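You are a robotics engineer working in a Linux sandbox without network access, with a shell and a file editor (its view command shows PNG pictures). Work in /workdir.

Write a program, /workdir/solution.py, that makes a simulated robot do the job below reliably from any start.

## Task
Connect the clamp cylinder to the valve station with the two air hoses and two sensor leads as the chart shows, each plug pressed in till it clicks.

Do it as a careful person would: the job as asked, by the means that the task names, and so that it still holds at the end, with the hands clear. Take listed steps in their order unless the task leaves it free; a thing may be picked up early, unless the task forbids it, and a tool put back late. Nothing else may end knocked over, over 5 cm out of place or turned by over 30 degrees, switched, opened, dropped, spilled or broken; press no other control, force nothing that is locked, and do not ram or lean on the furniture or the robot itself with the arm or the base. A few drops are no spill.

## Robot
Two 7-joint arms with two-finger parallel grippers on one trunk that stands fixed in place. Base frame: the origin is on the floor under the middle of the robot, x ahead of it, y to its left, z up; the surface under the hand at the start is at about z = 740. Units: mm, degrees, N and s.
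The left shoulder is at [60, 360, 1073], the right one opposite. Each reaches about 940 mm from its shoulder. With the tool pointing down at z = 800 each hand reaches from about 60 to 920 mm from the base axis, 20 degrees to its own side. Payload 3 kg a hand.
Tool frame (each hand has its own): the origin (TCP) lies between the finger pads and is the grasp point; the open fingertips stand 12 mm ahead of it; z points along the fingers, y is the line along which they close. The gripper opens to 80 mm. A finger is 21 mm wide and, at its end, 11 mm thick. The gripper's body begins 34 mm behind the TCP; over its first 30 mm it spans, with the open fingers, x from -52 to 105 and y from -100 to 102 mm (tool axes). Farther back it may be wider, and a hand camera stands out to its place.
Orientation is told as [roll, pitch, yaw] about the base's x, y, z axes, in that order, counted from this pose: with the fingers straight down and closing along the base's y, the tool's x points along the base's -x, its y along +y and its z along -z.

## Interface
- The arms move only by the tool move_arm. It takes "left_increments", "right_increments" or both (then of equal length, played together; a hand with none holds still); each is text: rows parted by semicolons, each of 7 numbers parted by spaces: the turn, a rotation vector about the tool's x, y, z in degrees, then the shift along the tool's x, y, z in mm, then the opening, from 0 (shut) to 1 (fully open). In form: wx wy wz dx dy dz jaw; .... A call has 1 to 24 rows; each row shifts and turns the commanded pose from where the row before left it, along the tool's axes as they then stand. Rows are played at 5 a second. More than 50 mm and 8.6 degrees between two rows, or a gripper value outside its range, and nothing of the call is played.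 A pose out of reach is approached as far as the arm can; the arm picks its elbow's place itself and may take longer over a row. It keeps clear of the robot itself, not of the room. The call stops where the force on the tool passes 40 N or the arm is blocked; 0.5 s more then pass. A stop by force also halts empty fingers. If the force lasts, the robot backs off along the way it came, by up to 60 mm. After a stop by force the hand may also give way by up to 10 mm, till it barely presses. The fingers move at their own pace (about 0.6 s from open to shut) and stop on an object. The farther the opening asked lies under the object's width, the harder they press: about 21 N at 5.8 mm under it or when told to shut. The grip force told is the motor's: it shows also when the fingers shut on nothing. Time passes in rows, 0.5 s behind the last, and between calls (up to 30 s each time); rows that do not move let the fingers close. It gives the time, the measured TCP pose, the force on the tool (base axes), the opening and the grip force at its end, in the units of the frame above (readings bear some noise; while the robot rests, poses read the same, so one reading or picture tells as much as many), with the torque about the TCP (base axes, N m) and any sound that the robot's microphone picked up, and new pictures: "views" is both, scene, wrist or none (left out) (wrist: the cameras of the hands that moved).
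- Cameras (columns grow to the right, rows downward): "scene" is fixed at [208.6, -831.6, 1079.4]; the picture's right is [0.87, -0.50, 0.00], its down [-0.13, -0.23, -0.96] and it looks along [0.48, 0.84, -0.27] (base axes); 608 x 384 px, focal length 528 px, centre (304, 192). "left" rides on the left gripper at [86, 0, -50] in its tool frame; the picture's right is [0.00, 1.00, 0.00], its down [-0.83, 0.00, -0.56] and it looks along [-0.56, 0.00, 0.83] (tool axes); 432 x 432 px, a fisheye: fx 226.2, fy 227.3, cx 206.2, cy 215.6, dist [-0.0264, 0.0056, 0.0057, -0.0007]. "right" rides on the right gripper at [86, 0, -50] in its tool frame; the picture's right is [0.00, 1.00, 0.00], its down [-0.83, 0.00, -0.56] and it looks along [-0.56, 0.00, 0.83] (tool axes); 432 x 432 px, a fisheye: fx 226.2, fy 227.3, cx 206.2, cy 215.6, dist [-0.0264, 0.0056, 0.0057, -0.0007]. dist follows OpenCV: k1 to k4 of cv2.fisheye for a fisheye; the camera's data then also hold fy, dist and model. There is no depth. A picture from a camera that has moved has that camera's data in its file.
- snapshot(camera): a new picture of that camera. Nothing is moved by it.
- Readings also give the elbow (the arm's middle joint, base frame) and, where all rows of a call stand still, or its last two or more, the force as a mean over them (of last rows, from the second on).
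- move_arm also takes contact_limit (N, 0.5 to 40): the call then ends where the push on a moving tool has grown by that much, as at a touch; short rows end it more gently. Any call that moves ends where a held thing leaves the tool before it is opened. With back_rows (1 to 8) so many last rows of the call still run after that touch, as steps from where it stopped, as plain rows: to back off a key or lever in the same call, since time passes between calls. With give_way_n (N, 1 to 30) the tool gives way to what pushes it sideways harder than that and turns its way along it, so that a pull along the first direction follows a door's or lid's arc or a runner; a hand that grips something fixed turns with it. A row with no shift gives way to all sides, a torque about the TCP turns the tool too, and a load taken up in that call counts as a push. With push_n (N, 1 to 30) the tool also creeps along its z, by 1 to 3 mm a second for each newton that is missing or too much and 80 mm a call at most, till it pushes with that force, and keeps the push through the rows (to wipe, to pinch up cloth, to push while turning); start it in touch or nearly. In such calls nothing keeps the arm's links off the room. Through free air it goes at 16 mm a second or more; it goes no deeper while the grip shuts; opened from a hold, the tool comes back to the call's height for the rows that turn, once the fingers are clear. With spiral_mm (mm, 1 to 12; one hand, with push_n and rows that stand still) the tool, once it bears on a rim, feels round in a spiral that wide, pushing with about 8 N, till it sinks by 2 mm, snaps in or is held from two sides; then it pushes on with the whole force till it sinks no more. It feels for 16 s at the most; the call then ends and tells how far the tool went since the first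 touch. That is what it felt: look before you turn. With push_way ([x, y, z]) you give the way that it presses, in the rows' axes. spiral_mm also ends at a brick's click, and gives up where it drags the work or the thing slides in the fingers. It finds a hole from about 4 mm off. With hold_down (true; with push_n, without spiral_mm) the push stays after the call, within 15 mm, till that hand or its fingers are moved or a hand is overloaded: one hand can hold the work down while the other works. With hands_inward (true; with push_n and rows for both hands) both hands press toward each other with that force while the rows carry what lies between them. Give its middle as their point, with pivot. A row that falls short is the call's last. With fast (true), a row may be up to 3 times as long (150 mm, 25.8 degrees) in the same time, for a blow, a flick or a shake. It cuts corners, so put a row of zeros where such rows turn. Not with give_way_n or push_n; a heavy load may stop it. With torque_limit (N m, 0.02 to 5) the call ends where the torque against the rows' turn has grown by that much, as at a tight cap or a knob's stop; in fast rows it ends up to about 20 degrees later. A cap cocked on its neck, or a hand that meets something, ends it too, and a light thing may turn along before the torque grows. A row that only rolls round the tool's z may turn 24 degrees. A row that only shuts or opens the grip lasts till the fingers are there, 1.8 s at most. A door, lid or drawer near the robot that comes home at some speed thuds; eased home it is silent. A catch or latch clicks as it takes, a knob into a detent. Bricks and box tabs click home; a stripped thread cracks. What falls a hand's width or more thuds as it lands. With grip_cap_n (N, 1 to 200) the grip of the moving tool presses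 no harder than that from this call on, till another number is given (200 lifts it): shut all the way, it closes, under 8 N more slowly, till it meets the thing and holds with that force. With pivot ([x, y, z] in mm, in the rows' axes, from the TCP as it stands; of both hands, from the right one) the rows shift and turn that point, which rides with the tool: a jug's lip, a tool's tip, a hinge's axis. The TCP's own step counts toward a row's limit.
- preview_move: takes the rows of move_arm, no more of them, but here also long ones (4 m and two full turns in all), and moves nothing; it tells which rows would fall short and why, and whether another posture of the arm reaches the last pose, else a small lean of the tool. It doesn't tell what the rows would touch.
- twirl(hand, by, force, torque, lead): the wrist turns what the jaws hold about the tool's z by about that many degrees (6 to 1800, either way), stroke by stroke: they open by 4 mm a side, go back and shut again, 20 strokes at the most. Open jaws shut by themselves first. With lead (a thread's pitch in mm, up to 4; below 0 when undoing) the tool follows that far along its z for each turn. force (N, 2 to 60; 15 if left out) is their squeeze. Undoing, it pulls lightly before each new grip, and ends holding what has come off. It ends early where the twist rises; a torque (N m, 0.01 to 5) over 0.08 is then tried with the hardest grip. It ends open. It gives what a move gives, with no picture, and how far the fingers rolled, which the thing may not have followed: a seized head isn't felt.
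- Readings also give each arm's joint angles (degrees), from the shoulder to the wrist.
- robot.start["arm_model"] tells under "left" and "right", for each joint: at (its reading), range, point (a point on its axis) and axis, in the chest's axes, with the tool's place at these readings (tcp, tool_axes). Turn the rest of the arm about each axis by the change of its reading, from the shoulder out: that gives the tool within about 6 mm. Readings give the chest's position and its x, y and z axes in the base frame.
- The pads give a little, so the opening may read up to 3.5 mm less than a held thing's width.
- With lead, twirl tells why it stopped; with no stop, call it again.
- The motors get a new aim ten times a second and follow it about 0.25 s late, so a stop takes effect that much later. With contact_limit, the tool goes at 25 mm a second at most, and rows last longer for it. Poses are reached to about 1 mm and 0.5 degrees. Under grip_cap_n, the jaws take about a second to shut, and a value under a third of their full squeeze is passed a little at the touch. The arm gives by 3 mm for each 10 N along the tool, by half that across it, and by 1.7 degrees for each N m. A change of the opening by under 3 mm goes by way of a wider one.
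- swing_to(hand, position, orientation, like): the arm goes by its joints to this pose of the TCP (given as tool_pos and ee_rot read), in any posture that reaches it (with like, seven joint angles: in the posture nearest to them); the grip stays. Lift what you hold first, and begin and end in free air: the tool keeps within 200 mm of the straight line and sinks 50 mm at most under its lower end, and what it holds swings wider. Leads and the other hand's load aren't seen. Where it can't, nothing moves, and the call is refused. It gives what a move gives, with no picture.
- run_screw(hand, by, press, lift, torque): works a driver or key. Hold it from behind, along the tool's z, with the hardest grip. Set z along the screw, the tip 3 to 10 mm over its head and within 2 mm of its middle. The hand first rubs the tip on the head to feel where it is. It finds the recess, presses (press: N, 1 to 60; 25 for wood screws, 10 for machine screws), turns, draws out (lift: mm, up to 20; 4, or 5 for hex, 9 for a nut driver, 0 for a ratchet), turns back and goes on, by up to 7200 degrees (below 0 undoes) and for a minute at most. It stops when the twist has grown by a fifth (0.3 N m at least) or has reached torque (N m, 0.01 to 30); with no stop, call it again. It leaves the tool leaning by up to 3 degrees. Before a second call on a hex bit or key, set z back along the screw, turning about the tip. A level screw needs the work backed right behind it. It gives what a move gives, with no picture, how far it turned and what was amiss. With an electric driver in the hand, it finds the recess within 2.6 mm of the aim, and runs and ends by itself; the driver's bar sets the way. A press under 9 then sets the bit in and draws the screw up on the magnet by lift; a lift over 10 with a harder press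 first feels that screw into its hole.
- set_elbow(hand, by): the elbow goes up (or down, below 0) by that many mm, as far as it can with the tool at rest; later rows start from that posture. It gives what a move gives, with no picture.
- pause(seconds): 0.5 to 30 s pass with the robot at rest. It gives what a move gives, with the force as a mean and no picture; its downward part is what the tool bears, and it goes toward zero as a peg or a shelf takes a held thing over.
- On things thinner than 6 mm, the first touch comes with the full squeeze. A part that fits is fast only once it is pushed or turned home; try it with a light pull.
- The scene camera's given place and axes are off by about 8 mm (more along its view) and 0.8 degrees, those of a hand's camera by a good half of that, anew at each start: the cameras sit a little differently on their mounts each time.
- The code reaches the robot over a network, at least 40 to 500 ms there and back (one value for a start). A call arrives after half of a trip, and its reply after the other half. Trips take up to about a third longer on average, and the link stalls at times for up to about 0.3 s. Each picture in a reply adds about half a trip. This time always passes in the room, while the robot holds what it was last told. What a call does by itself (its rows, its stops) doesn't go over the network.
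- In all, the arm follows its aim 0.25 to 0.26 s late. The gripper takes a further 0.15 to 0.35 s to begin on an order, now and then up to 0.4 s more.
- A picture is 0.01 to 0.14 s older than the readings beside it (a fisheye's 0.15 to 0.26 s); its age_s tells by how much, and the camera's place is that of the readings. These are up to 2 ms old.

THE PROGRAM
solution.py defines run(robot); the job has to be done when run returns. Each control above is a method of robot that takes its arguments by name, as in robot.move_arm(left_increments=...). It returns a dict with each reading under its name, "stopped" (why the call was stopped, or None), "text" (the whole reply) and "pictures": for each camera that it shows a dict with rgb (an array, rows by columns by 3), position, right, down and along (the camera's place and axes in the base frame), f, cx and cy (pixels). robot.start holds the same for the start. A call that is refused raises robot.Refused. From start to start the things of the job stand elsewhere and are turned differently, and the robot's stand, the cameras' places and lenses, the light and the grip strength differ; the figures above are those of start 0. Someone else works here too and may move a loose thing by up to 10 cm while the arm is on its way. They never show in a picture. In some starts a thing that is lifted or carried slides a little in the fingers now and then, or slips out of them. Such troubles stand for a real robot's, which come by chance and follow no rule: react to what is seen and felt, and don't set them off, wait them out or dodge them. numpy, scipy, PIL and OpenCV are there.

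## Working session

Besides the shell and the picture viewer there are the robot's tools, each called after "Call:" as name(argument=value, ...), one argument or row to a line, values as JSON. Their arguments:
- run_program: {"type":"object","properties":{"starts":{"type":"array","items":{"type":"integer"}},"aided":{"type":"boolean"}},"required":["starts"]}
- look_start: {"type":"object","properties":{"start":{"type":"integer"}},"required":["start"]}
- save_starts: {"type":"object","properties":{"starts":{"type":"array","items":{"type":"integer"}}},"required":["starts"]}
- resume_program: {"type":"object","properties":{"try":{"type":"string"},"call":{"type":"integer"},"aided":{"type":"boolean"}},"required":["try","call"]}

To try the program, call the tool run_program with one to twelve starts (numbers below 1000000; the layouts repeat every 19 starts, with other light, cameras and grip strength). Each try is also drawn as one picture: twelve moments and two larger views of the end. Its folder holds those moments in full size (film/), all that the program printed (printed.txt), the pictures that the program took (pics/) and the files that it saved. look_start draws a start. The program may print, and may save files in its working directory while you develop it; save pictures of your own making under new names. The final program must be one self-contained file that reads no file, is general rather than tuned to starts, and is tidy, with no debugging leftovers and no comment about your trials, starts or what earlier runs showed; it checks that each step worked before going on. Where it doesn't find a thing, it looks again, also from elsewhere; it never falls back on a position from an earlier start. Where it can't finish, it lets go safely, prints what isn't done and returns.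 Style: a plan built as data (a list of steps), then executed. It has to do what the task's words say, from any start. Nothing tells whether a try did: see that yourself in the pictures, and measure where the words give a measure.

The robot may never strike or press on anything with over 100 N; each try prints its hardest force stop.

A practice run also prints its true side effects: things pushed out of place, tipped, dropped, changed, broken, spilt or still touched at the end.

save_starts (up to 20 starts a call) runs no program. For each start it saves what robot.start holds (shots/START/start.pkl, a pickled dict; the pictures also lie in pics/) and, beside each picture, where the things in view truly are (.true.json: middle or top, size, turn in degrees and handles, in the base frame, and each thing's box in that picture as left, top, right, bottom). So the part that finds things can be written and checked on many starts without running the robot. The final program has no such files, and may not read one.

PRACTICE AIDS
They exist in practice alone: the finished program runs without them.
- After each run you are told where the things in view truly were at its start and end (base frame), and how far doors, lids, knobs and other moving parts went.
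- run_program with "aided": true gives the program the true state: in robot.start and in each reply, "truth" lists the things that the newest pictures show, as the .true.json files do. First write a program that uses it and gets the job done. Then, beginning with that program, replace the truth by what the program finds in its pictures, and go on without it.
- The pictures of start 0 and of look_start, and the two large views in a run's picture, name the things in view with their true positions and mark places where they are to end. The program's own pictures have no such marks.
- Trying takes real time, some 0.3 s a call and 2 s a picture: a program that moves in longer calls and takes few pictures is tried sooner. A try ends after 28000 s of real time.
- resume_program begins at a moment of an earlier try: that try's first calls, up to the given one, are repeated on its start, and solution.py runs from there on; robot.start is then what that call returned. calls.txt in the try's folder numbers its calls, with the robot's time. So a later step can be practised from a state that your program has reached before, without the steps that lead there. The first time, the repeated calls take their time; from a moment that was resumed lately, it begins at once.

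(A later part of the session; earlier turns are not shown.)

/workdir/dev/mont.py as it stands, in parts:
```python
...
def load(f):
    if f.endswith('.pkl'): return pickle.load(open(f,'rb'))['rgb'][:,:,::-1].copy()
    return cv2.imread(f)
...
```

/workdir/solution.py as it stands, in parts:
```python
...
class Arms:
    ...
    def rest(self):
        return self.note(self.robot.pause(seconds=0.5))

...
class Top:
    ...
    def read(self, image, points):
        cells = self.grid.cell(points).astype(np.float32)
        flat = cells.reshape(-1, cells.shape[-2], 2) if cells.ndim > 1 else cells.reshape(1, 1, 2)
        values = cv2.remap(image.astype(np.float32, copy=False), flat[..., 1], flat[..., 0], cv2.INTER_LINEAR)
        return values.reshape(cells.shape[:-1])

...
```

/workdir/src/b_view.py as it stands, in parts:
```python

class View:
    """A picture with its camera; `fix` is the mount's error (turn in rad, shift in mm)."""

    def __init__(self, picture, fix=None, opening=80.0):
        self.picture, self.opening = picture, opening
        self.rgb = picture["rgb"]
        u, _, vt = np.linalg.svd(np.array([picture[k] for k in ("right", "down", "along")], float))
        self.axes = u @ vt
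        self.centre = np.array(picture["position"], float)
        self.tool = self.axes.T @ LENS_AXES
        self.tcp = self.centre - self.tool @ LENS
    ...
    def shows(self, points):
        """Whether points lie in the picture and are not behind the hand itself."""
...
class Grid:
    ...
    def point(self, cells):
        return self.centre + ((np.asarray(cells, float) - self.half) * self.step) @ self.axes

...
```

```bash
cd /workdir && cat src/d_device.py src/e_table.py
```

```text
SOCKETS = {"left": ("A", "B", "X1", "X2"), "right": ("P1", "S1", "S2", "P2")}
AIR = ("A", "B", "P1", "P2")


class Device:
    """The valve station or the cylinder: a row of four upright sockets."""

    def __init__(self, names, centre, yaw=0.0):
        self.names, self.centre, self.yaw = names, np.array(centre, float), yaw

    def socket(self, name):
        return self.centre + heading(self.yaw + 90) * PITCH * (1.5 - self.names.index(name))

    def axes(self):
        return turn(UP, self.yaw)

    def boxes(self, margin=0.0, plugged=()):
        """What stands above the base plate, about the middle of the row."""
        boxes = [((-20, -90, -SOCKET_HEIGHT), (20, 90, -12)), ((-10, -85, -12), (10, 85, 0))]
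        if self.names == SOCKETS["left"]:
            boxes.append(((20, 12, -SOCKET_HEIGHT), (43, 88, -3)))
        else:
            boxes.append(((-14, -143, -SOCKET_HEIGHT + 6), (14, -90, -14)))
        for name in set(plugged) & set(self.names):
            y = PITCH * (1.5 - self.names.index(name))
            boxes.append(((-7, y - 7, 0), (7, y + 7, 38)))
        return [(np.array(low) - margin, np.array(high) + margin) for low, high in boxes]

    def on_plate(self, points, margin=0.0):
        q = (points - self.centre) @ self.axes()
        return (abs(q[..., 0] + 1.5) < 43 + margin) & (abs(q[..., 1]) < 105 + margin)


def find_hole(view, guess, air, reach):
    """The pixel of a socket's hole within `reach` mm of `guess`, or None."""
    grid = Grid(guess, (reach + 8, reach + 8), 0.25)
    patch = view.sample(grid.points()).astype(np.float32)
    r = np.hypot(*(np.indices((57, 57)) - 28)) * grid.step
    if air:
        image, model = patch[..., 2] - patch[..., 0], 1.0 * (r > 3.6)
    else:
        image, model = patch.mean(-1), 1.0 * (r > 4.0) + 0.8 * (abs(r - 4.6) < 0.5)
    model = cv2.GaussianBlur(model.astype(np.float32), (0, 0), 2.5)
    score = cv2.matchTemplate(image, model, cv2.TM_CCOEFF_NORMED, mask=(r < 7).astype(np.float32))
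    score = np.nan_to_num(score, posinf=0.0, neginf=0.0)
    i, j = np.unravel_index(score.argmax(), score.shape)
    if score[i, j] < 0.8 or not (0 < i < score.shape[0] - 1 and 0 < j < score.shape[1] - 1):
        return None
    cell = [k + 28 + 0.5 * (a - c) / (a - 2 * b + c - 1e-9)
            for k, (a, b, c) in ((i, score[i - 1:i + 2, j]), (j, score[i, j - 1:j + 2]))]
    return view.pixel(grid.point(cell))


def calibrate(pictures, device):
    """Fit the device's place and the camera's mount together to close pictures of the sockets."""
    spread = np.array([0.009] * 3 + [5.0] * 3 + [30.0, 30.0, 1.0, 5.0])
    prior = np.array([0.0] * 6 + [*device.centre, device.yaw])
    x = prior

    def errors(x, seen):
        views = [View(p, x[:6]) for p in pictures]
        model = Device(device.names, x[6:9], x[9])
        return np.array([views[i].pixel(model.socket(name)) - pixel for i, name, pixel in seen]).reshape(-1, 2)

    for reach in (14, 4):
        model, seen = Device(device.names, x[6:9], x[9]), []
        for i, picture in enumerate(pictures):
            view = View(picture, x[:6])
            for name in device.names:
                if unit(view.centre - model.socket(name))[2] > 0.55:
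                    pixel = find_hole(view, model.socket(name), name in AIR, reach)
                    if pixel is not None:
                        seen.append((i, name, pixel))
        fit = least_squares(lambda x: np.concatenate([errors(x, seen).ravel() / 0.3, (x - prior) / spread]),
                            x, x_scale=spread, loss="soft_l1")
        x = fit.x
    misses = np.linalg.norm(errors(x, seen), axis=1)
    doubt = np.sqrt(np.diag(np.linalg.inv(fit.jac.T @ fit.jac)))
    good = (misses < 1.0).sum() >= 7 and np.median(misses) < 0.7 and doubt[6:8].max() < 0.6
    return good, x[:6], Device(device.names, x[6:9], x[9]), misses, doubt


RADIUS = 7.0
BODY = 27.0
# Each colour divided by the mat's colour, channel by channel.
TINTS = {"red": (1.3, 0.27, 0.31), "blue": (0.27, 0.48, 1.17), "yellow": (1.46, 1.0, 0.28)}
VIVID = {"red": (0.22, 0.65), "blue": (0.15, 0.45), "yellow": (0.17, 0.5)}
COLOURS = (*TINTS, "black")


def blur(image, sigma):
    """Gaussian blur, done on a coarser raster where it is wide."""
    k = max(1, int(sigma / 3))
    if k == 1:
        return cv2.GaussianBlur(image, (0, 0), sigma)
    small = cv2.resize(image, (image.shape[1] // k, image.shape[0] // k), interpolation=cv2.INTER_AREA)
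    return cv2.resize(cv2.GaussianBlur(small, (0, 0), sigma / k), image.shape[1::-1])


def disc(radius):
    return cv2.getStructuringElement(cv2.MORPH_ELLIPSE, (2 * int(radius) + 1,) * 2)


def ramp(x, low, high):
    return np.clip((x - low) / (high - low), 0.0, 1.0)


def mat_colour(rgb, seen):
    green = seen & (rgb[..., 1] > 0.525 * (rgb[..., 0] + rgb[..., 2])) & (rgb[..., 2] > 0.6 * rgb[..., 1])
    if green.sum() < 100:
        raise Trouble("the table is not in view")
    return np.median(rgb[green], axis=0)


def colour_layers(ratio):
    """How much each spot looks like each line's colour, from 0 to 1."""
    light = ratio.mean(-1)
    chroma = (ratio - light[..., None]) / (light[..., None] + 0.15)
    strength = np.linalg.norm(chroma, axis=-1) + 1e-6
    ways = {name: unit(np.array(tint) - np.mean(tint)).astype(np.float32) for name, tint in TINTS.items()}
    match = {name: chroma @ way / strength for name, way in ways.items()}
    best = np.max(list(match.values()), axis=0)
    layers = {name: ramp(strength, *VIVID[name]) * ramp(m, 0.75, 0.9) * ramp(m - best, -0.04, 0.0)
              for name, m in match.items()}
    layers["black"] = ramp(ratio.max(-1), 0.78, 0.45) * ramp(strength, 0.42, 0.27)
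    return layers


class Plug:
    def __init__(self, colour, centre, yaw, score):
        self.colour, self.centre, self.yaw, self.score = colour, centre, yaw, score


def against_mat(view, grid, seen, plate):
    """The picture on the grid, divided by the colour of the mat nearby, and where that mat is bare."""
    rgb = view.sample(grid.points()).astype(np.float32) + 2
    mat = mat_colour(rgb, seen)
    ratio = rgb / mat
    light = ratio.mean(-1)
    bare = seen & ~plate & (np.linalg.norm(ratio / light[..., None] - 1, axis=-1) < 0.085) & (light > 0.33)
    for _ in range(2):
        weight = bare.astype(np.float32)
        total, count = 1e-5 * mat, 1e-5
        for share, width in ((1.0, 9.0), (0.03, 40.0)):
            total = total + share * blur(rgb * weight[..., None], width / grid.step)
            count = count + share * blur(weight, width / grid.step)[..., None]
        ratio = rgb / (total / count)
        bare &= abs(ratio.mean(-1) - 1) < 0.2
    return ratio, bare


class Top:
    """Pictures laid out on the table: where each colour, and anything but bare mat, is seen."""

    def __init__(self, views, grid, devices, plugged):
        self.grid = grid
        points = grid.points()
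        plate = np.any([device.on_plate(points, 1.0) for device in devices], axis=0)
        nearest = np.full(grid.shape, np.inf)
        ratio, bare = np.ones((*grid.shape, 3), np.float32), np.zeros(grid.shape, bool)
        for view in views:
            seen = view.shows(points)
            for device in devices:
                seen &= ~view.blocked(points, device.centre, device.axes(), device.boxes(2.5, plugged))
            distance = np.linalg.norm(points - view.centre, axis=-1)
            better = seen & (distance < nearest)
            own_ratio, own_bare = against_mat(view, grid, seen, plate)
            ratio[better], bare[better], nearest[better] = own_ratio[better], own_bare[better], distance[better]
        self.table = self.outline(bare)
        self.seen = self.table & np.isfinite(nearest)
        layers = colour_layers(ratio)
        gloss = disc(2.5 / grid.step)
        layers["black"] = cv2.morphologyEx(layers["black"], cv2.MORPH_CLOSE, gloss) * (1 - sum(layers[c] for c in TINTS))
        self.layers = {name: (np.maximum(layer, 0) * self.seen).astype(np.float32) for name, layer in layers.items()}
        foreign = np.linalg.norm(ratio / ratio.mean(-1, keepdims=True) - 1, axis=-1) > 0.2
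        self.clutter = ((sum(self.layers.values()) > 0.45) | (foreign & ~plate) | ~self.seen).astype(np.float32)
        self.ratio = ratio

    def outline(self, bare):
        """The table top: the hull of the largest stretch of mat, lines across it bridged."""
        def square(size):
            return np.ones((int(size / self.grid.step),) * 2, np.uint8)

        solid = cv2.morphologyEx(bare.astype(np.uint8), cv2.MORPH_OPEN, square(6))
        solid = cv2.morphologyEx(solid, cv2.MORPH_CLOSE, square(36))
        count, labels, stats, _ = cv2.connectedComponentsWithStats(solid)
        table = np.zeros(bare.shape, np.uint8)
        if count > 1:
            largest = labels == 1 + stats[1:, cv2.CC_STAT_AREA].argmax()
            cv2.fillConvexPoly(table, cv2.convexHull(cv2.findNonZero(largest.astype(np.uint8))), 1)
        return table > 0

    def read(self, image, points):
        cells = self.grid.cell(points).astype(np.float32)
        flat = cells.reshape(-1, cells.shape[-2], 2) if cells.ndim > 1 else cells.reshape(1, 1, 2)
        values = cv2.remap(image.astype(np.float32, copy=False), flat[..., 1], flat[..., 0], cv2.INTER_LINEAR)
        return values.reshape(cells.shape[:-1])

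    def plug_score(self, colour, centres, yaws):
        """How well plugs at these places, pins toward `yaws`, fit the picture."""
        a = np.radians(yaws)
        along = np.stack([np.cos(a), np.sin(a), 0 * a], -1)[:, None]
        across = np.stack([-np.sin(a), np.cos(a), 0 * a], -1)[:, None]

        def mean(us, vs):
            u, v = (k.reshape(1, -1, 1) for k in np.meshgrid(us, vs))
            return self.read(self.layers[colour], centres[:, None] + u * along + v * across).mean(1)

        body = mean(np.linspace(-12.5, 12.5, 11), np.linspace(-6, 6, 7))
        flanks = mean(np.linspace(-12, 12, 7), (-10, -8, 8, 10))
        front = mean((14.5, 16.5, 19, 23, 27), np.linspace(-6, 6, 5))
        shoulders = mean((-14.5, -16.5, -19), (-6.5, -5.5, 5.5, 6.5))
        line = np.max([mean(np.linspace(-22, -34, 5), (v - 1, v, v + 1)) for v in (-3, 0, 3)], axis=0)
        return body - 0.5 * flanks - 0.6 * front - 0.3 * shoulders + 0.25 * np.minimum(line, 0.6)

    def plugs(self, colour, least=0.55):
        """The plugs of one colour that lie in view, best first."""
        step = self.grid.step
        blobs = cv2.GaussianBlur(self.layers[colour], (0, 0), 4.5 / step)
        size = 2 * int(6 / step) + 1
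        peaks = np.argwhere((blobs == cv2.dilate(blobs, np.ones((size, size), np.uint8))) & (blobs > 0.42))
        found = []
        for cell in sorted(peaks, key=lambda c: -blobs[tuple(c)])[:25]:
            centre, yaw = self.grid.point(cell), 0.0
            for shift, swing, turns in ((3.0, 10.0, 18), (1.0, 4.0, 3), (0.35, 1.5, 3)):
                moves = np.mgrid[-3:4, -3:4, -turns:turns + 1].reshape(3, -1).T
                centres = centre + np.pad(moves[:, :2] * shift, ((0, 0), (0, 1)))
                scores = self.plug_score(colour, centres, yaw + moves[:, 2] * swing)
                k = scores.argmax()
                centre, yaw = centres[k], wrap(yaw + moves[k, 2] * swing)
                if scores[k] < least - 0.2:
                    break
            if scores[k] >= least:
                found.append(Plug(colour, centre, yaw, float(scores[k])))
        return distinct(found)

    def follow(self, plug, length=260):
        """Points along the plug's line, every 5 mm, with its heading there and how plainly it shows."""
        point, yaw = plug.centre - heading(plug.yaw) * 20, plug.yaw + 180
        swings, path, lost = np.arange(-24.0, 25.0, 3.0), [], 0
        while len(path) * 5 < length and lost < 16:
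            ways = np.array([heading(yaw + s) for s in swings])
            ahead = point + ways[:, None] * np.array([5.0, 10.0, 15.0, 20.0])[:, None]
            values = sum(self.read(self.layers[plug.colour], ahead + side * np.cross(UP, ways)[:, None]) for side in (-1.2, 0, 1.2)) / 3
            k = (values.mean(1) - 0.0003 * swings ** 2).argmax()
            point, yaw = ahead[k, 0], yaw + 0.7 * swings[k]
            lost = 0 if values[k, 0] > 0.3 else lost + 1
            path.append((point, yaw, values[k, 0]))
        return path[:len(path) - lost]

    def mask(self, colour, plugs=(), level=0.35):
        """Where a line is seen, without specks; its plugs are joined to it across their collars."""
        mask = (self.layers[colour] > level).astype(np.uint8)
        for plug in plugs:
            ends = self.grid.cell([plug.centre - heading(plug.yaw) * s for s in (0, 26)]).round().astype(int)
            cv2.line(mask, tuple(ends[0, ::-1].tolist()), tuple(ends[1, ::-1].tolist()), 1, round(4 / self.grid.step))
        _, labels, stats, _ = cv2.connectedComponentsWithStats(mask)
        return mask * (stats[:, cv2.CC_STAT_AREA] * self.grid.step ** 2 > 45)[labels]

    def meetings(self, a, b):
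        """The places where two lines cross or touch."""
        near = [cv2.dilate(self.mask(c), disc(3.5 / self.grid.step)) for c in (a, b)]
        both = cv2.dilate(near[0] & near[1], disc(15 / self.grid.step))
        _, _, _, middles = cv2.connectedComponentsWithStats(both)
        return [self.grid.point(m[::-1]) for m in middles[1:]]

    def cut_by(self, colour, other, plugs):
        """Whether the other line parts this one in two, as it does where it lies across it."""
        count, labels = cv2.connectedComponents(self.mask(colour, [p for p in plugs if p.colour == colour]))
        rest = [c for c in COLOURS if c not in (colour, other, "black")]
        for c in rest:
            bridge = cv2.dilate(self.mask(c), disc(2.5 / self.grid.step)) > 0
            joined = cv2.connectedComponents(((labels > 0) | bridge).astype(np.uint8))[1]
            labels = np.where(labels > 0, joined, 0)
        close = cv2.dilate(self.mask(other), disc(4 / self.grid.step)) > 0
        return len(np.unique(labels[close & (labels > 0)])) > 1

    def crowding(self, point, yaw, inner, outer, length=13.0):
        """Square millimetres of things on the strips, right and left of a line, where the fingers go."""
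        v = np.arange(inner, outer + 0.1, 1.0)
        u, v = (k[..., None] for k in np.meshgrid(np.arange(-length, length + 0.1, 1.0), np.concatenate([v, -v])))
        return float(self.read(self.clutter, point + u * heading(yaw) + v * heading(yaw + 90)).sum())


def distinct(plugs):
    kept = []
    for plug in sorted(plugs, key=lambda p: -p.score):
        if all(np.linalg.norm(plug.centre - other.centre) > 22 for other in kept):
            kept.append(plug)
    return kept
```

```bash
cd /workdir && cat dev/e6.py dev/off.py dev/t4.py dev/mont.py
```

```text
LOG = None
def log(*a):
    with open('log.txt', 'a') as f: print(*[np.round(x, 1) if isinstance(x, (np.ndarray, float)) else x for x in a], file=f)

def turning(p, a, q, b):
    n = max(1, math.ceil(max(abs(b[0] - a[0]), abs(b[1] - a[1])) / 15))
    return [(p + (q - p) * f, attitude(a[0] + (b[0] - a[0]) * f, a[1] + (b[1] - a[1]) * f)) for f in np.linspace(0, 1, n + 1)[1:]]

class Job:
    def __init__(s, robot):
        s.a = Arms(robot); s.dev = {}; s.plugged = {}; s.att = {h: (0, 0) for h in SIDE}
    def travel(s, h, q, att, high=940, **kw):
        p, _ = s.a.pose(h); q = np.array(q, float)
        p1 = np.array([p[0], p[1], max(p[2], high)]); q1 = np.array([q[0], q[1], max(q[2], high)])
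        way = [(p1, attitude(*s.att[h]))] + turning(p1, s.att[h], q1, att) + [(q, attitude(*att))]
        s.att[h] = att
        r = s.a.move(h, *way, **kw)
        if r['stopped']: log('STOP', r['stopped'])
        return r
    def home(s, h):
        s.travel(h, [560, 200 * SIDE[h] + s.mid + 50, 1030], (0, -8), opening=80)
    def setup(s):
        a = s.a; s.mid = -70
        a.move_both({h: [([560, 190 * k - 20, 1030], attitude(0, -8))] for h, k in SIDE.items()}); a.rest()
        vs = {h: a.look(h) for h in SIDE}
        for h in SIDE:
            g = Grid([730, -60, 790], (160, 400), 1.5)
            hsv = cv2.cvtColor(vs[h].sample(g.points()), cv2.COLOR_RGB2HSV_FULL).astype(float)
            hue = hsv[..., 0] * 360 / 256
            m = ((hue > 183) & (hue < 208) & (hsv[..., 1] > 110) & (hsv[..., 2] > 50)).astype(np.float32)
            m = cv2.GaussianBlur(m, (0, 0), 4)
            k = int(round((50 if h == 'left' else 150) / 1.5))
            sc = np.minimum(m[:, :-k], m[:, k:])
            s.dev[h] = Device(SOCKETS[h], g.point(np.unravel_index(sc.argmax(), sc.shape)) + [0, -25 if h == 'left' else 75, 0])
        s.mid = (s.dev['left'].centre[1] + s.dev['right'].centre[1]) / 2
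        for h, k in SIDE.items():
            o = 'left' if h == 'right' else 'right'
            a.move(o, ([480, -k * 330 + s.mid, 1030], attitude(0))); s.att[o] = (0, 0)
            c = s.dev[h].centre; az = angle_of(c - [60, 360 * k, 0]); P = []
            for lean, roll, off in ((10, -75, [15, 0, 75]), (10, 75, [15, 0, 75]), (5, 0, [35, 0, 95]), (25, 0, [20, 0, 110])):
                R = attitude(az, lean) @ turn(UP, roll + az)
                a.move(h, (c + off, R)); a.rest(); P.append(a.look(h).picture)
                log('view', a.pose(h)[0] - c - off)
            ok, a.fix[h], s.dev[h], m, d = calibrate(P, s.dev[h]); log(h, ok, s.dev[h].centre, s.dev[h].yaw, len(m), float(m.max()), d[3:] * 10)
            s.att[h] = (0, 25)
        for h in SIDE: s.home(h)
    def survey(s, h):
        s.a.rest(); x1 = s.dev[h].centre[0] + 50
        return Top(s.a.look(h), Grid([(300 + x1) / 2, 190 * SIDE[h] + s.mid + 50, 747], ((x1 - 300) / 2, 350), 1.0), s.dev.values(), s.plugged)
    def find(s, h, col):
        top = s.survey(h); ps = top.plugs(col)
        log('found', [(p.centre.round(), round(p.yaw), round(p.score, 2)) for p in ps])
        return max(ps, key=lambda p: p.centre[1] * SIDE[h])
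    def refine(s, h, plug):
        s.a.rest()
        top = Top(s.a.look(h), Grid(plug.centre, (75, 75), 0.5), s.dev.values(), s.plugged)
        ps = top.plugs(plug.colour); log('close', [(p.centre, round(p.yaw), round(p.score, 2), round(top.crowding(p.centre, p.yaw, 9.5, 23))) for p in ps])
        return ps[0]
    def grasp(s, h, plug, lean):
        a = s.a
        def att(p): return ((wrap((p.yaw - 180) * SIDE[h] + 60) - 60) * SIDE[h], -lean)
        s.travel(h, plug.centre - heading(plug.yaw) * (30 if lean else 0) + UP * 75, att(plug), opening=21)
        plug = s.refine(h, plug); s.att[h] = att(plug); R = attitude(*s.att[h])
        g = plug.centre - heading(plug.yaw) * 1.5
        a.move(h, (g + UP * 45, R), (g + UP * 22, R), step=15)
        r = a.move(h, (g + UP * 2, R), step=2.5, contact_limit=3); log('touch', a.pose(h)[0] - g, r[h + '_force'])
        a.jaw(h, 0); p, R = a.pose(h); log('grip', a.width(h), a.state[h + '_grip_force'], p - g)
        a.look(h)
        return R.T @ (plug.centre - p), R.T @ heading(plug.yaw)
    def relay(s, h, col, to, yaw):
        a = s.a; plug = s.find(h, col); s.grasp(h, plug, 0)
        p, R = a.pose(h)
        s.travel(h, [*to, p[2] + 1.5], ((wrap((yaw - 180) * SIDE[h] + 60) - 60) * SIDE[h], 0), high=p[2] + 25, step=15, spin=5)
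        a.jaw(h, 24); a.look(h); s.home(h)
    def connect(s, h, col, name):
        a = s.a; log('=====', col, name)
        plug = s.find(h, col); off, ax = s.grasp(h, plug, 45)
        off[1] = 0; d = s.dev[h]; S = d.socket(name); R = attitude(d.yaw, 45)
        seat = S + UP * 13.5 - R @ off
        s.travel(h, seat + UP * 45, (d.yaw, 45), high=925, step=25, spin=6); log('over', a.width(h), a.state[h + '_force'])
        a.move(h, (seat + UP * 20, R), step=10); a.rest(); a.look(h); log('near', a.pose(h)[0] - seat)
        r = a.move(h, (seat - UP * 2, R), step=1.5, contact_limit=3); log('contact', a.pose(h)[0] - seat, r[h + '_force'], r.get('heard'))
        r = a.play({h: [[0.0] * 6] * 5}, push_n=20, spiral_mm=5, push_way=list(R.T @ -UP))
        log('push', a.pose(h)[0] - seat, r[h + '_ee_rot'], r.get(h + '_mean force'), r.get('heard'), r['stopped'][:70])
        p, R = a.pose(h)
        r = a.move(h, (p + UP * 3, R), step=0.4, contact_limit=4); log('pull', a.pose(h)[0] - p, r[h + '_force'], r.get('heard'), bool(r['stopped']))
        a.jaw(h, 24); s.plugged[name] = col
        a.move(h, (p - heading(d.yaw) * 25 + UP * 25, R), step=12); a.look(h)
        s.home(h); a.robot.snapshot(camera='scene')

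def run(robot):
    j = Job(robot); j.setup()
    j.relay('left', 'red', (640, 110), 65)
    for col, l, r in (('blue', 'B', 'P2'), ('red', 'A', 'P1'), ('yellow', 'X1', 'S2'), ('black', 'X2', 'S1')):
        j.connect('left', col, l); j.connect('right', col, r)
    j.survey('left'); j.survey('right')
import glob, json, os, re, sys, pickle
sys.path.insert(0, '/workdir/dev')
from mont import mont
for f in sorted(glob.glob('/workdir/src/*.py')):
    exec(compile(open(f).read(), f, 'exec'))
def pic(f):
    d = json.load(open(f[:-4] + '.json')); d['rgb'] = cv2.imread(f)[:, :, ::-1].copy(); return d
def pics(run, hand=''):
    return [f for f in sorted(glob.glob(f'/workdir/runs/{run}/pics/*{hand}.png')) if '000_' not in f and 'scene' not in f]
exec(open('/workdir/dev/off.py').read())
import time
np.set_printoptions(precision=1,suppress=True,linewidth=200)
def truth(st):
    T=json.load(open(f'/workdir/shots/{st%19}/pics/000_scene.true.json'))['things']
    T=[t for t in T if 'plug' in t['name']]
    return {c:[np.array(t['centre']) for t in T[2*i:2*i+2]] for i,c in enumerate(COLOURS)}
def vis(top,plugs=()):
    L=top.layers
    im=np.stack([L['blue']+L['black'],L['yellow']+L['black'],L['red']+L['yellow']+L['black']],-1)
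    im=np.clip(im*255+(~top.seen)[...,None]*60,0,255).astype(np.uint8)
    raw=top.view.sample(top.grid.points())[:,:,::-1].copy()
    for p in plugs:
        a=heading(p.yaw);b=heading(p.yaw+90)
        q=top.grid.cell(np.array([p.centre+u*a+v*b for u,v in ((13.5,7),(25,0),(13.5,-7),(-13.5,-7),(-13.5,7))]))[:,::-1]
        cv2.polylines(raw,[np.round(q*16).astype(np.int32)],True,(255,0,255),1,cv2.LINE_AA,4)
    return np.hstack([raw[::-1,::-1],im[::-1,::-1]])
if __name__=='__main__':
  ims=[]
  for st,cen in ((0,((758.5,.5),(764.5,-280.5))),(9,((763,-46),(760,-333))),(2,((664,101),(656.5,-178.5))),(7,((806.5,153.5),(806.5,-133.5))),(14,((661,50),(653.5,-225))),(18,((659.5,99.5),(662.5,-186)))):
    fx={};D=[]
    for h,c in zip(('left','right'),cen):
        P=[pic(f) for f in pics(f'005_start{st}',h)[1:5]]
        ok,fx[h],d,m,s=calibrate(P,Device(SOCKETS[h],[*c,790])); D.append(d)
    T=truth(st)
    for h in SIDE:
        v=View(pic(pics(f'005_start{st}',h)[0]),fx[h]); t0=time.time()
        top=Top(v,Grid([(300+D[0].centre[0]+50)/2,190*SIDE[h]-20,747],((D[0].centre[0]+50-300)/2,350),1.0),D); t1=time.time()
        ps=[p for c in COLOURS for p in top.plugs(c,0.4)]
        print(st,h,round(t1-t0,2),round(time.time()-t1,2),' | '.join('%s %.2f %s %d'%(p.colour[:3],p.score,min(((p.centre+2*heading(p.yaw)-t)[:2] for t in T[p.colour]),key=np.linalg.norm),p.yaw) for p in ps))
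        if st in (9,7,2): ims.append(cv2.resize(vis(top,ps),None,fx=0.7,fy=0.7,interpolation=cv2.INTER_AREA))
  mont(ims,2,'/workdir/tmp/m.png')
import sys,pickle,cv2,numpy as np
def load(f):
    if f.endswith('.pkl'): return pickle.load(open(f,'rb'))['rgb'][:,:,::-1].copy()
    return cv2.imread(f)
def mont(ims,cols,out,names=None):
    H=max(i.shape[0] for i in ims);W=max(i.shape[1] for i in ims)
    rows=(len(ims)+cols-1)//cols
    M=np.zeros((rows*H,cols*W,3),np.uint8)
    for k,i in enumerate(ims):
        i=np.ascontiguousarray(i)
        if names: cv2.putText(i,names[k],(4,16),0,0.5,(0,255,255),1)
        M[k//cols*H:k//cols*H+i.shape[0],k%cols*W:k%cols*W+i.shape[1]]=i
    cv2.imwrite(out,M)
if __name__=='__main__':
    s=float(sys.argv[1]);cols=int(sys.argv[2]);ims=[];names=[]
    for f in sys.argv[3:]:
        p=f.split(':'); im=load(p[0]); k=s
        if len(p)>1:
            x0,y0,x1,y1=map(int,p[1].split(',')); im=im[y0:y1,x0:x1]
        if len(p)>2: k=float(p[2])
        ims.append(cv2.resize(im,None,fx=k,fy=k,interpolation=cv2.INTER_CUBIC if k>1 else cv2.INTER_AREA)); names.append(p[0].split('/')[-1][:-4])
    mont(ims,cols,'/workdir/tmp/m.png',names)
```

```bash
cd /workdir && ls runs/007_start0 runs/007_start0/film && cat runs/007_start0/log.txt | head -120; cat shots/0/pics/000_scene.true.json | head -c 3000
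```

```text
runs/007_start0:
calls.txt
film
film.png
log.txt
pics
printed.txt
solution.py

runs/007_start0/film:
00_0s.png
01_32s.png
02_55s.png
03_83s.png
04_104s.png
05_128s.png
06_152s.png
07_188s.png
08_221s.png
09_266s.png
10_310s.png
11_364s.png
view [-0.2  0.7 -1.6]
view [0.3 0.9 0.7]
view [-1.1  0.7 -0.5]
view [ 0.4 -0.8  0.3]
left True [ 7.650e+02 -6.000e-01  7.901e+02] 0.1 14 0.3 [6.8 4.7 3.9 1.  1.4 4.4 2.4]
view [ 0.3 -1.4  0.5]
view [1.1 0.9 0.8]
view [0.  0.5 0.2]
view [ 0.3 -0.2  0.3]
right True [ 764.3 -279.4  790.5] 0.1 14 0.1 [6.1 4.3 3.5 1.1 1.6 4.  2.2]
found [(array([686.,  99., 747.]), 80, 0.92)]
close [(array([685.49694894,  95.6       , 747.        ]), 80, 0.81, 0)]
touch [ 1.  -0.3  9.8] [-1.8, 0.8, -0.1]
grip 13.2 20.5 [ 1.2 -0.3 10.1]
===== blue B
found [(array([717., 197., 747.]), 88, 0.94)]
close [(array([716.99694894, 197.25      , 747.        ]), 88, 1.11, 0)]
touch [0.2 0.  8.9] [0.3, 0.0, 1.4]
grip 13.6 21.2 [0.2 0.1 8.9]
over 13.4 [0.7, -0.1, 0.5]
near [-0.6  1.2 20.1]
contact [0.2 0.4 9.3] [-0.4, 0.0, -0.8] None
push [-0.1  0.6 -0.8] [0.0, -46.0, 0.1] [-0.7, 0.93, 7.11] snap stopped in row 5 (left hand): it sank and bears again, or is held from
pull [0. 0. 0.] [-0.3, 1.0, -0.1] None True
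===== blue P2
found [(array([ 692., -390.,  747.]), -90, 0.95)]
close [(array([ 692.15987691, -387.75      ,  747.        ]), -96, 1.12, 0)]
touch [ 0.6  2.1 38.9] [-0.6, 2.4, 0.1]
grip 0.0 16.4 [ 0.2  1.6 39.2]
over 0.0 [0.2, -0.1, 0.2]
near [ 1.5  0.5 18.5]
contact [-0.3  0.5 -1.7] [-0.3, 0.0, 0.1] None
push [  1.4  -0.6 -45. ] [-0.3, -36.9, 0.4] [1.25, -0.27, 6.52] None stopped in row 5 (right hand): it sank and bears again, or is held fro
pull [0.2 0.3 2.2] [-0.4, 0.2, 0.0] None False
===== red A
found [(array([636., 118., 747.]), 78, 0.92)]
close [(array([636.49694894, 118.1       , 747.        ]), 80, 1.04, 0)]
touch [-0.  -0.6  8.9] [0.2, 0.2, 1.5]
grip 13.1 21.8 [-0.  -0.7  9. ]
over 13.1 [0.1, -0.6, -1.3]
near [-0.1  0.1 20.5]
contact [ 0.7 -0.7 11.6] [0.1, 1.1, 0.7] None
push [ 0.6  0.1 -0.4] [0.4, -46.4, -0.3] [-0.86, 0.94, 8.07] snap stopped in row 5 (left hand): it sank and bears again, or is held from
pull [0.  0.1 0. ] [-1.0, -0.3, -0.9] None True
===== red P1
found [(array([ 666., -281.,  747.]), -138, 0.96)]
close [(array([ 663.65987691, -281.25      ,  747.        ]), -136, 1.1, 0)]
touch [ 2.3 -1.3 31.2] [-1.8, 0.6, 3.3]
grip 0.0 16.0 [ 2.2 -1.2 31.3]
over 0.0 [0.5, -0.3, 0.0]
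near [-0.7 -0.2 20.2]
contact [ 1.4 -0.1 -2. ] [-0.5, 0.2, 0.4] None
push [ -9.    0.4 -28.9] [2.2, -48.1, -1.3] [-3.35, -0.32, 9.25] None stopped in row 5 (right hand): it sank and bears again, or is held fro
pull [ 0.2 -0.2  2.8] [-1.5, -0.2, -0.2] None False
===== yellow X1
found [(array([497., 203., 747.]), 84, 1.0)]
close [(array([497.64694894, 202.25      , 747.        ]), 86, 1.12, 0)]
touch [0.4 1.3 9. ] [0.3, -0.1, 0.5]
grip 13.2 21.3 [-0.   0.4  9. ]
over 13.2 [-0.1, -0.4, -0.2]
near [ 0.1 -1.3 19. ]
contact [ 1.  -0.7  8.8] [0.5, -0.7, -0.6] None
push [0.3 1.6 0.1] [-1.3, -46.5, -2.2] [-1.41, 2.4, 7.88] snap stopped in row 5 (left hand): it sank and bears again, or is held from
pull [0. 0. 0.] [-0.1, 0.8, -1.0] None True
===== yellow S2
found [(array([ 603., -262.,  747.]), -65, 0.98)]
close [(array([ 602.45987691, -261.1       ,  747.        ]), -66, 1.11, 0)]
touch [0.6 1.7 8.8] [-0.3, -0.5, -0.5]
grip 13.2 21.3 [0.6 1.7 9. ]
over 13.2 [-0.5, -0.2, 0.4]
near [ 0.4  0.2 20.2]
contact [ 0.2 -0.2  9. ] [0.4, -0.1, -0.2] None
push [ 0.6 -0.6 -0.6] [0.0, -46.0, -0.3] [-0.1, -1.23, 8.69] snap stopped in row 5 (right hand): it sank and bears again, or is held fro
pull [0.1 0.  0. ] [-0.5, -1.1, -1.3] None True
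===== black X2
found [(array([667., -47., 747.]), 134, 0.83)]
close []
{"time_s": 0.0, "things": [{"name": "air hose", "centre": [644.0, -157.0, 743.0], "corners": [[683.0, 79.0, 747.0], [683.0, 79.0, 747.0], [604.0, -394.0, 747.0], [604.0, -394.0, 747.0]], "top_z": 747.0, "box": [280, 215, 407, 332]}, {"name": "hose plug", "centre": [687.0, 101.0, 747.0], "size": [14.0, 14.0, 46.0], "yaw": -26.0, "tilt": 90, "foot_top_z": [740.0, 754.0], "box": [273, 208, 283, 219]}, {"name": "hose plug", "centre": [601.0, -416.0, 747.0], "size": [14.0, 14.0, 46.0], "yaw": -168.0, "tilt": 90, "foot_top_z": [740.0, 754.0], "box": [404, 328, 430, 353]}, {"name": "air hose", "centre": [707.0, -113.0, 743.0], "corners": [[717.0, 177.0, 747.0], [717.0, 177.0, 747.0], [698.0, -402.0, 747.0], [698.0, -402.0, 747.0]], "top_z": 747.0, "box": [273, 201, 466, 316]}, {"name": "hose plug", "centre": [717.0, 199.0, 747.0], "size": [14.0, 14.0, 46.0], "yaw": -10.0, "tilt": 90, "foot_top_z": [740.0, 754.0], "box": [264, 195, 275, 204]}, {"name": "hose plug", "centre": [697.0, -424.0, 747.0], "size": [14.0, 14.0, 46.0], "yaw": -12.0, "tilt": 90, "foot_top_z": [740.0, 754.0], "box": [465, 312, 496, 332]}, {"name": "sensor lead", "centre": [544.0, -46.0, 743.0], "corners": [[607.0, -275.0, 747.0], [496.0, 182.0, 747.0], [496.0, 182.0, 747.0], [607.0, -275.0, 747.0]], "top_z": 747.0, "box": [175, 217, 350, 293]}, {"name": "sensor plug", "centre": [498.0, 203.0, 747.0], "size": [14.0, 14.0, 43.0], "yaw": 175.0, "tilt": 90, "foot_top_z": [737.0, 757.0], "box": [169, 210, 178, 221]}, {"name": "sensor plug", "centre": [608.0, -296.0, 747.0], "size": [14.0, 14.0, 43.0], "yaw": 4.0, "tilt": 90, "foot_top_z": [737.0, 757.0], "box": [349, 290, 373, 307]}, {"name": "sensor lead", "centre": [562.0, -75.0, 744.0], "corners":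 [[564.0, 114.0, 747.0], [564.0, 114.0, 747.0], [553.0, -265.0, 747.0], [553.0, -265.0, 747.0]], "top_z": 747.0, "box": [219, 221, 313, 299]}, {"name": "sensor plug", "centre": [564.0, 135.0, 747.0], "size": [14.0, 14.0, 43.0], "yaw": -179.0, "tilt": 90, "foot_top_z": [737.0, 757.0], "box": [210, 214, 222, 224]}, {"name": "sensor plug", "centre": [551.0, -285.0, 747.0], "size": [14.0, 14.0, 43.0], "yaw": -4.0, "tilt": 90, "foot_top_z": [737.0, 757.0], "box": [312, 297, 332, 315]}]}
```

View /workdir/start0/pics/000_scene.png

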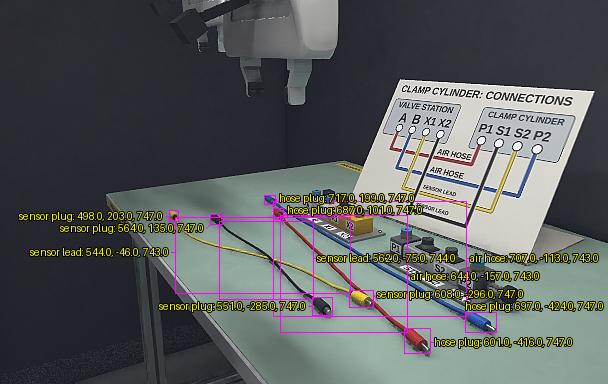

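View /workdir/runs/007_start0/film.png

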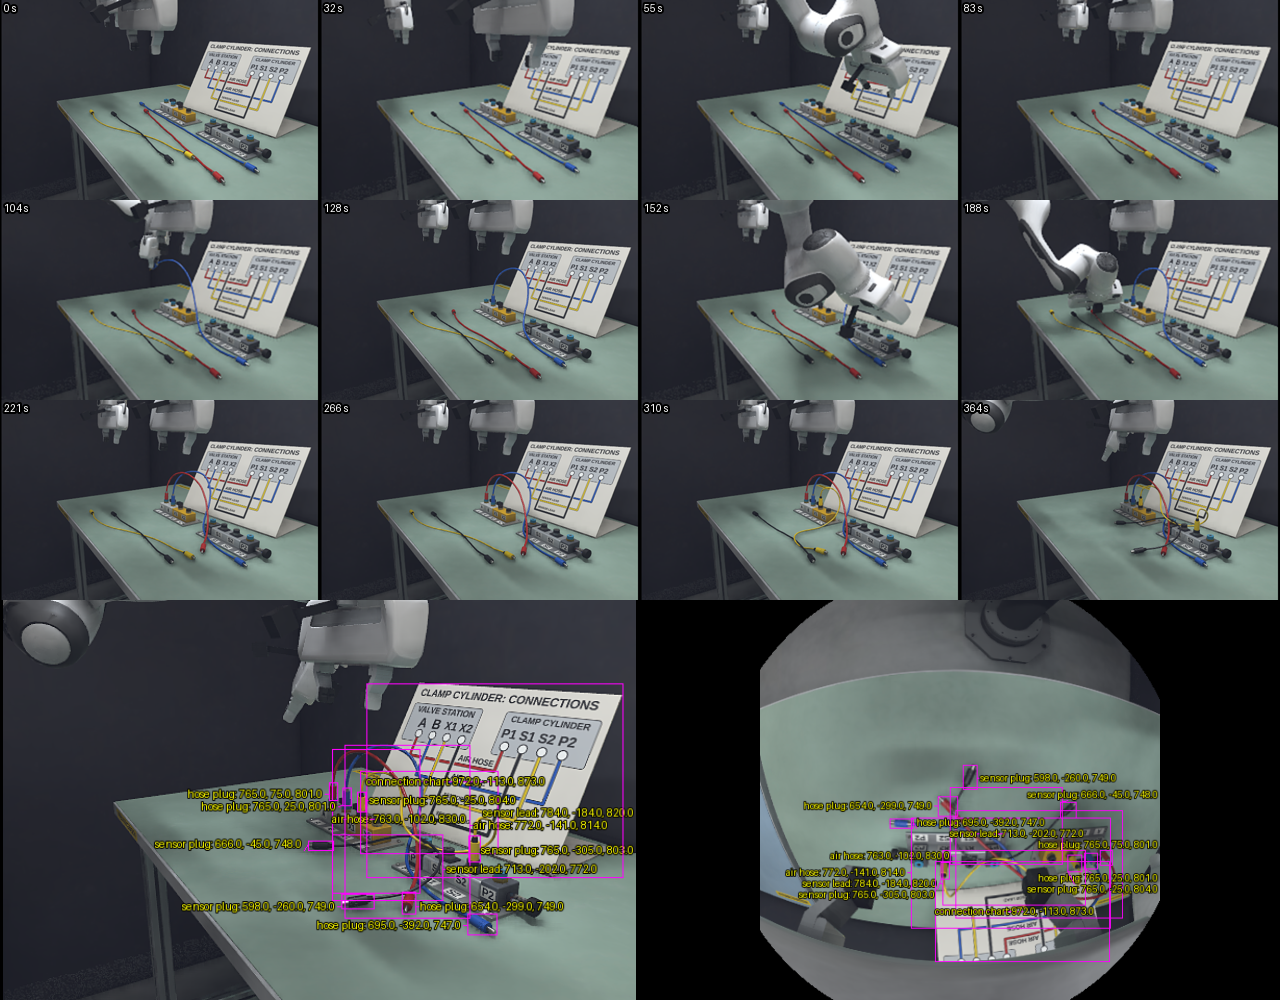

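```bash
cd /workdir && cat > dev/lay.py <<'EOF'
import json,cv2,numpy as np,sys
sys.path.insert(0,'dev')
from mont import mont
ims=[]
for st in range(19):
    T=json.load(open(f'shots/{st}/pics/000_scene.true.json'))['things']
    im=np.full((300,500,3),200,np.uint8)
    px=lambda p:(int((450-p[1])*0.5),int((900-p[0])*0.5))
    cols=[(0,0,255),(255,0,0),(0,200,220),(0,0,0)]
    P=[t for t in T if 'plug' in t['name']]
    s=[]
    for i,t in enumerate(P):
        cv2.circle(im,px(t['centre']),5,cols[i//2%4],-1); s.append('%4d %4d %3d'%tuple(t['centre']))
    for i in range(0,len(P)-1,2): cv2.line(im,px(P[i]['centre']),px(P[i+1]['centre']),cols[i//2%4],1)
    print(st,len(P),'|'.join(s), set(t['name'] for t in T)-{'air hose','hose plug','sensor lead','sensor plug'})
EOF
python3 dev/lay.py
```

```text
0 8  687  101 747| 601 -416 747| 717  199 747| 697 -424 747| 498  203 747| 608 -296 747| 564  135 747| 551 -285 747 set()
1 8  629  350 747| 692 -170 747| 667  256 748| 561 -358 747| 559  303 747| 486 -213 747| 524  241 747| 451 -174 747 set()
2 8  577  198 747| 478 -311 747| 423  259 747| 595 -320 747| 507  174 747| 617 -324 747| 491  243 747| 469 -176 747 {'connection chart'}
3 8  670  302 747| 608 -216 747| 579  284 747| 662 -333 747| 532  312 747| 419 -196 747| 470  256 747| 500 -158 747 {'connection chart'}
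4 8  709  289 747| 692 -235 747| 567  259 747| 589 -364 747| 659   91 747| 594 -426 747| 558  189 747| 516 -229 747 set()
5 8  569  291 747| 582 -229 747| 604  289 747| 536 -331 747| 619  159 747| 589 -361 747| 549  232 747| 536 -188 747 set()
6 8  537  151 747| 699 -348 747| 640  185 747| 653 -439 747| 598  247 747| 513 -267 747| 517   53 747| 565 -363 747 set()
7 8  626  296 747| 770 -203 753| 673  347 747| 693 -272 747| 588  336 747| 546 -183 747| 617  248 747| 634 -172 747 set()
8 8  585  337 747| 578 -186 747| 648  398 747| 520 -212 747| 515  396 747| 498 -125 747| 480  207 747| 396 -206 747 {'connection chart'}
9 8  705   99 747| 674 -424 747| 707  230 747| 623 -388 747| 572   94 747| 506 -423 747| 507   98 747| 507 -323 747 set()
10 8  500  268 747| 638 -235 747| 607  327 747| 499 -277 747| 437  330 747| 554 -177 747| 395  286 747| 449 -132 747 set()
11 8  684   88 747| 710 -434 747| 582  235 747| 517 -385 747| 502  174 747| 601 -337 747| 569  175 747| 505 -236 747 set()
12 8  696  247 747| 671 -276 747| 755  413 747| 656 -202 748| 537  327 747| 495 -193 747| 556  192 747| 536 -229 747 set()
13 8  647  328 747| 611 -195 747| 506  319 747| 492 -304 747| 611  127 747| 660 -391 747| 543  202 747| 429 -198 747 set()
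14 8  582  272 747| 580 -252 747| 529  293 747| 479 -328 747| 459  270 747| 506 -247 747| 404  117 747| 439 -302 747 set()
15 8  542  278 747| 671 -227 747| 613  249 747| 616 -375 747| 577  141 747| 573 -378 747| 490  210 747| 515 -210 747 set()
16 8  556  345 747| 486 -171 748| 625  243 747| 636 -381 747| 477  250 747| 554 -263 747| 433  208 747| 458 -213 747 {'connection chart'}
17 8  570  312 747| 673 -195 747| 708  228 747| 688 -379 747| 610  305 747| 595 -213 747| 486  276 747| 550 -140 747 set()
18 8  536  173 747| 609 -340 747| 604  282 747| 563 -338 747| 503  262 747| 407 -250 747| 430  204 747| 359 -211 747 set()
```

```bash
cd /workdir && cat > src/a_head.py <<'EOF'
"""Connect the clamp cylinder to the valve station as the chart shows.

Lengths are in mm and angles in degrees, in the base frame unless said otherwise.
A "line" is an air hose or a sensor lead, and is named by its colour.
"""
import itertools
import math
from dataclasses import dataclass, replace

import cv2
import numpy as np
from scipy.optimize import least_squares
from scipy.spatial.transform import Rotation

AHEAD, LEFT, UP = np.eye(3)
SIDE = {"left": 1.0, "right": -1.0}
OTHER = {"left": "right", "right": "left"}
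TABLE = 740.0


class Trouble(Exception):
    """A step did not come out as meant."""


# ---------------------------------------------------------------- geometry

def unit(v):
    v = np.asarray(v, float)
    return v / (np.linalg.norm(v) + 1e-12)


def distance(a, b):
    return float(np.linalg.norm(np.subtract(a, b)))


def heading(angle):
    return np.array([math.cos(math.radians(angle)), math.sin(math.radians(angle)), 0.0])


def angle_of(v):
    return math.degrees(math.atan2(v[1], v[0]))


def wrap(angle):
    return (angle + 180.0) % 360.0 - 180.0


def turn(axis, angle):
    return Rotation.from_rotvec(unit(axis) * math.radians(angle)).as_matrix()


def at_height(point, z):
    return np.array([point[0], point[1], z])


@dataclass
class Pose:
    """A tool's place: its camera trails behind `yaw`, and its fingers lean toward `yaw` by `lean`."""

    at: np.ndarray
    yaw: float = 0.0
    lean: float = 0.0
    roll: float = 0.0

    @property
    def axes(self):
        return Rotation.from_euler("xyz", [self.roll, -self.lean, self.yaw], degrees=True).as_matrix() * [-1, 1, -1]

    def moved(self, shift):
        return replace(self, at=self.at + shift)

    def raised(self, z):
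        return replace(self, at=at_height(self.at, max(self.at[2], z)))

    def swing(self, other):
        return math.hypot(other.yaw - self.yaw, other.lean - self.lean) + abs(other.roll - self.roll)

    def toward(self, other, share):
        return Pose(*(a + (b - a) * share for a, b in zip(vars(self).values(), vars(other).values())))
EOF
cat > src/c_arm.py <<'EOF'


# ---------------------------------------------------------------- arms

STILL = [0.0] * 6


def unwound(hand, pose):
    """The same pose, its yaw counted the way round that this hand's wrist can turn."""
    return replace(pose, yaw=SIDE[hand] * (wrap(pose.yaw * SIDE[hand] + 60) - 60))


class Arms:
    """Moves the hands through poses and keeps the newest readings."""

    def __init__(self, robot):
        self.robot = robot
        self.state = dict(robot.start)
        self.opening = {hand: float(robot.start[hand + "_width"]) for hand in SIDE}
        self.fix = {hand: np.zeros(6) for hand in SIDE}

    def note(self, reply):
        self.state.update(reply)
        return reply

    def pose(self, hand):
        roll, pitch, yaw = self.state[hand + "_ee_rot"]
        return unwound(hand, Pose(np.array(self.state[hand + "_tool_pos"], float), yaw, -pitch, roll))

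    def width(self, hand):
        return self.state[hand + "_width"]

    def rows(self, hand, way, step, spin, ease):
        """Rows that lead through the poses of `way`; with `ease` they slow down at both ends."""
        poses = [self.pose(hand)] + [unwound(hand, pose) for pose in way]
        legs = list(zip(poses, poses[1:]))
        marks = np.cumsum([0.0] + [max(distance(a.at, b.at) / step, a.swing(b) / spin, 1e-6) for a, b in legs])
        speed = np.ones(math.ceil(marks[-1]))
        if ease:
            speed = np.concatenate([[0.4], np.ones(max(0, math.ceil(marks[-1] - 1.1))), [0.5, 0.2]])
        rows, last = [], poses[0]
        for s in np.cumsum(speed) / speed.sum() * marks[-1]:
            i = min(int(np.searchsorted(marks, s, "right")) - 1, len(legs) - 1)
            pose = legs[i][0].toward(legs[i][1], (s - marks[i]) / (marks[i + 1] - marks[i]))
            back = last.axes.T
            rows.append([*Rotation.from_matrix(back @ pose.axes).as_rotvec(degrees=True), *(back @ (pose.at - last.at))])
            last = pose
        return rows

    def text(self, hand, rows):
        jaw = min(1.0, self.opening[hand] / 80.0)
        return "; ".join(" ".join(f"{v:.4f}" for v in (*row, jaw)) for row in rows)

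    def play(self, rows, **options):
        """Play rows for one or both hands; ends early where a call is stopped."""
        count = max(len(r) for r in rows.values())
        rows = {hand: r + [STILL] * (count - len(r)) for hand, r in rows.items()}
        size = math.ceil(count / math.ceil(count / 24))
        for i in range(0, count, size):
            parts = {hand + "_increments": self.text(hand, r[i:i + size]) for hand, r in rows.items()}
            reply = self.note(self.robot.move_arm(**parts, **options))
            if reply["stopped"]:
                break
        return reply

    def go(self, ways, step=40.0, spin=8.0):
        """Move through free air; every hand has to arrive."""
        reply = self.play({hand: self.rows(hand, way, step, spin, True) for hand, way in ways.items()})
        if reply["stopped"]:
            raise Trouble("a move was stopped: " + reply["stopped"])
        for hand, way in ways.items():
            now, goal = self.pose(hand), unwound(hand, way[-1])
            if distance(now.at, goal.at) > 10 or now.swing(goal) > 6:
                raise Trouble(f"the {hand} hand fell short of its goal")

    def feel(self, hand, goal, step, limit=3.0):
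        """Move slowly toward a pose, only as far as a light touch; tells whether the hand was stopped."""
        rows = self.rows(hand, [goal], step, 3.0, False)
        return bool(self.play({hand: rows}, contact_limit=limit)["stopped"])

    def jaw(self, hand, opening):
        self.opening[hand] = opening
        self.play({hand: [STILL] * 3})
        return self.width(hand)

    def look(self, *hands):
        """New views from the cameras of these hands, once they have come to rest."""
        self.note(self.robot.pause(seconds=0.5))
        return [View(self.robot.snapshot(camera=hand)["pictures"][hand], self.fix[hand], self.width(hand)) for hand in hands]
EOF
python3 - <<'EOF'
import re
s=open('/workdir/src/b_view.py').read()
s=s.replace('''

class View:''','''

# ---------------------------------------------------------------- cameras

LENS = np.array([86.0, 0.0, -50.0])
LENS_AXES = np.array([[0.0, 1.0, 0.0], [-0.8275, 0.0, -0.5614], [-0.5614, 0.0, 0.8275]])


class View:''',1)
open('/workdir/src/b_view.py','w').write(s)
s=open('/workdir/src/d_device.py').read()
s=s.replace('''

SOCKETS =''','''

# ---------------------------------------------------------------- valve station and cylinder

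SOCKET_HEIGHT = 50.0
PITCH = 50.0
SOCKETS =''',1)
open('/workdir/src/d_device.py','w').write(s)
EOF
L=""; for s in 0 2 7 9 14 18; do L="$L $(ls runs/005_start$s/pics/*right.png | tail -1)"; done; python3 dev/mont.py 1 3 $L; cat runs/005_start0/solution.py | tail -32
```

```text
def run(robot):
    a = Arms(robot)
    a.move_both({h: [([560, 190 * s - 20, 1030], attitude(0, -8))] for h, s in SIDE.items()}); a.rest()
    vs = {h: a.look(h) for h in SIDE}
    cen = {}
    for h in SIDE:
        g = Grid([730, -60, 790], (160, 400), 1.5)
        hsv = cv2.cvtColor(vs[h].sample(g.points()), cv2.COLOR_RGB2HSV_FULL).astype(float)
        hue = hsv[..., 0] * 360 / 256
        m = ((hue > 183) & (hue < 208) & (hsv[..., 1] > 110) & (hsv[..., 2] > 50)).astype(np.float32)
        m = cv2.GaussianBlur(m, (0, 0), 4)
        k = int(round((50 if h == 'left' else 150) / 1.5))
        sc = np.minimum(m[:, :-k], m[:, k:])
        i = np.unravel_index(sc.argmax(), sc.shape)
        p = g.point(i)
        cen[h] = p + [0, -25 if h == 'left' else 75, 0]
        print(h, cen[h], sc.max())
    for h, s in SIDE.items():
        c = cen[h]
        az = angle_of(c - [60, 360 * s, 0])
        for lean, roll, d in ((15, -60, 70), (15, 60, 70), (15, 0, 60), (40, 0, 60)):
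            R = attitude(az, lean) @ turn(UP, roll + (az if roll == 0 else 0))
            if lean == 40: R = attitude(0, lean); p = c + [-10, 0, 95]
            else: p = c - R[:, 2] * d
            r = a.move(h, (p, R)); q0 = a.pose(h)[0]; a.rest(); q1, Q = a.pose(h); a.look(h)
            print(h, lean, roll, (q0 - p).round(1), (q1 - p).round(1), round(gap(R, Q), 2), a.state[h + '_joint angles'], r['stopped'])
        if h == 'right':
            m = (cen['left'] + cen['right']) / 2
            R = attitude(0, 36)
            a.move(h, (np.array([m[0] - 60, m[1], 1040]) - R @ LENS, R)); a.rest(); a.look(h)
        a.move(h, ([480, 330 * s, 1000], attitude(0)))
```

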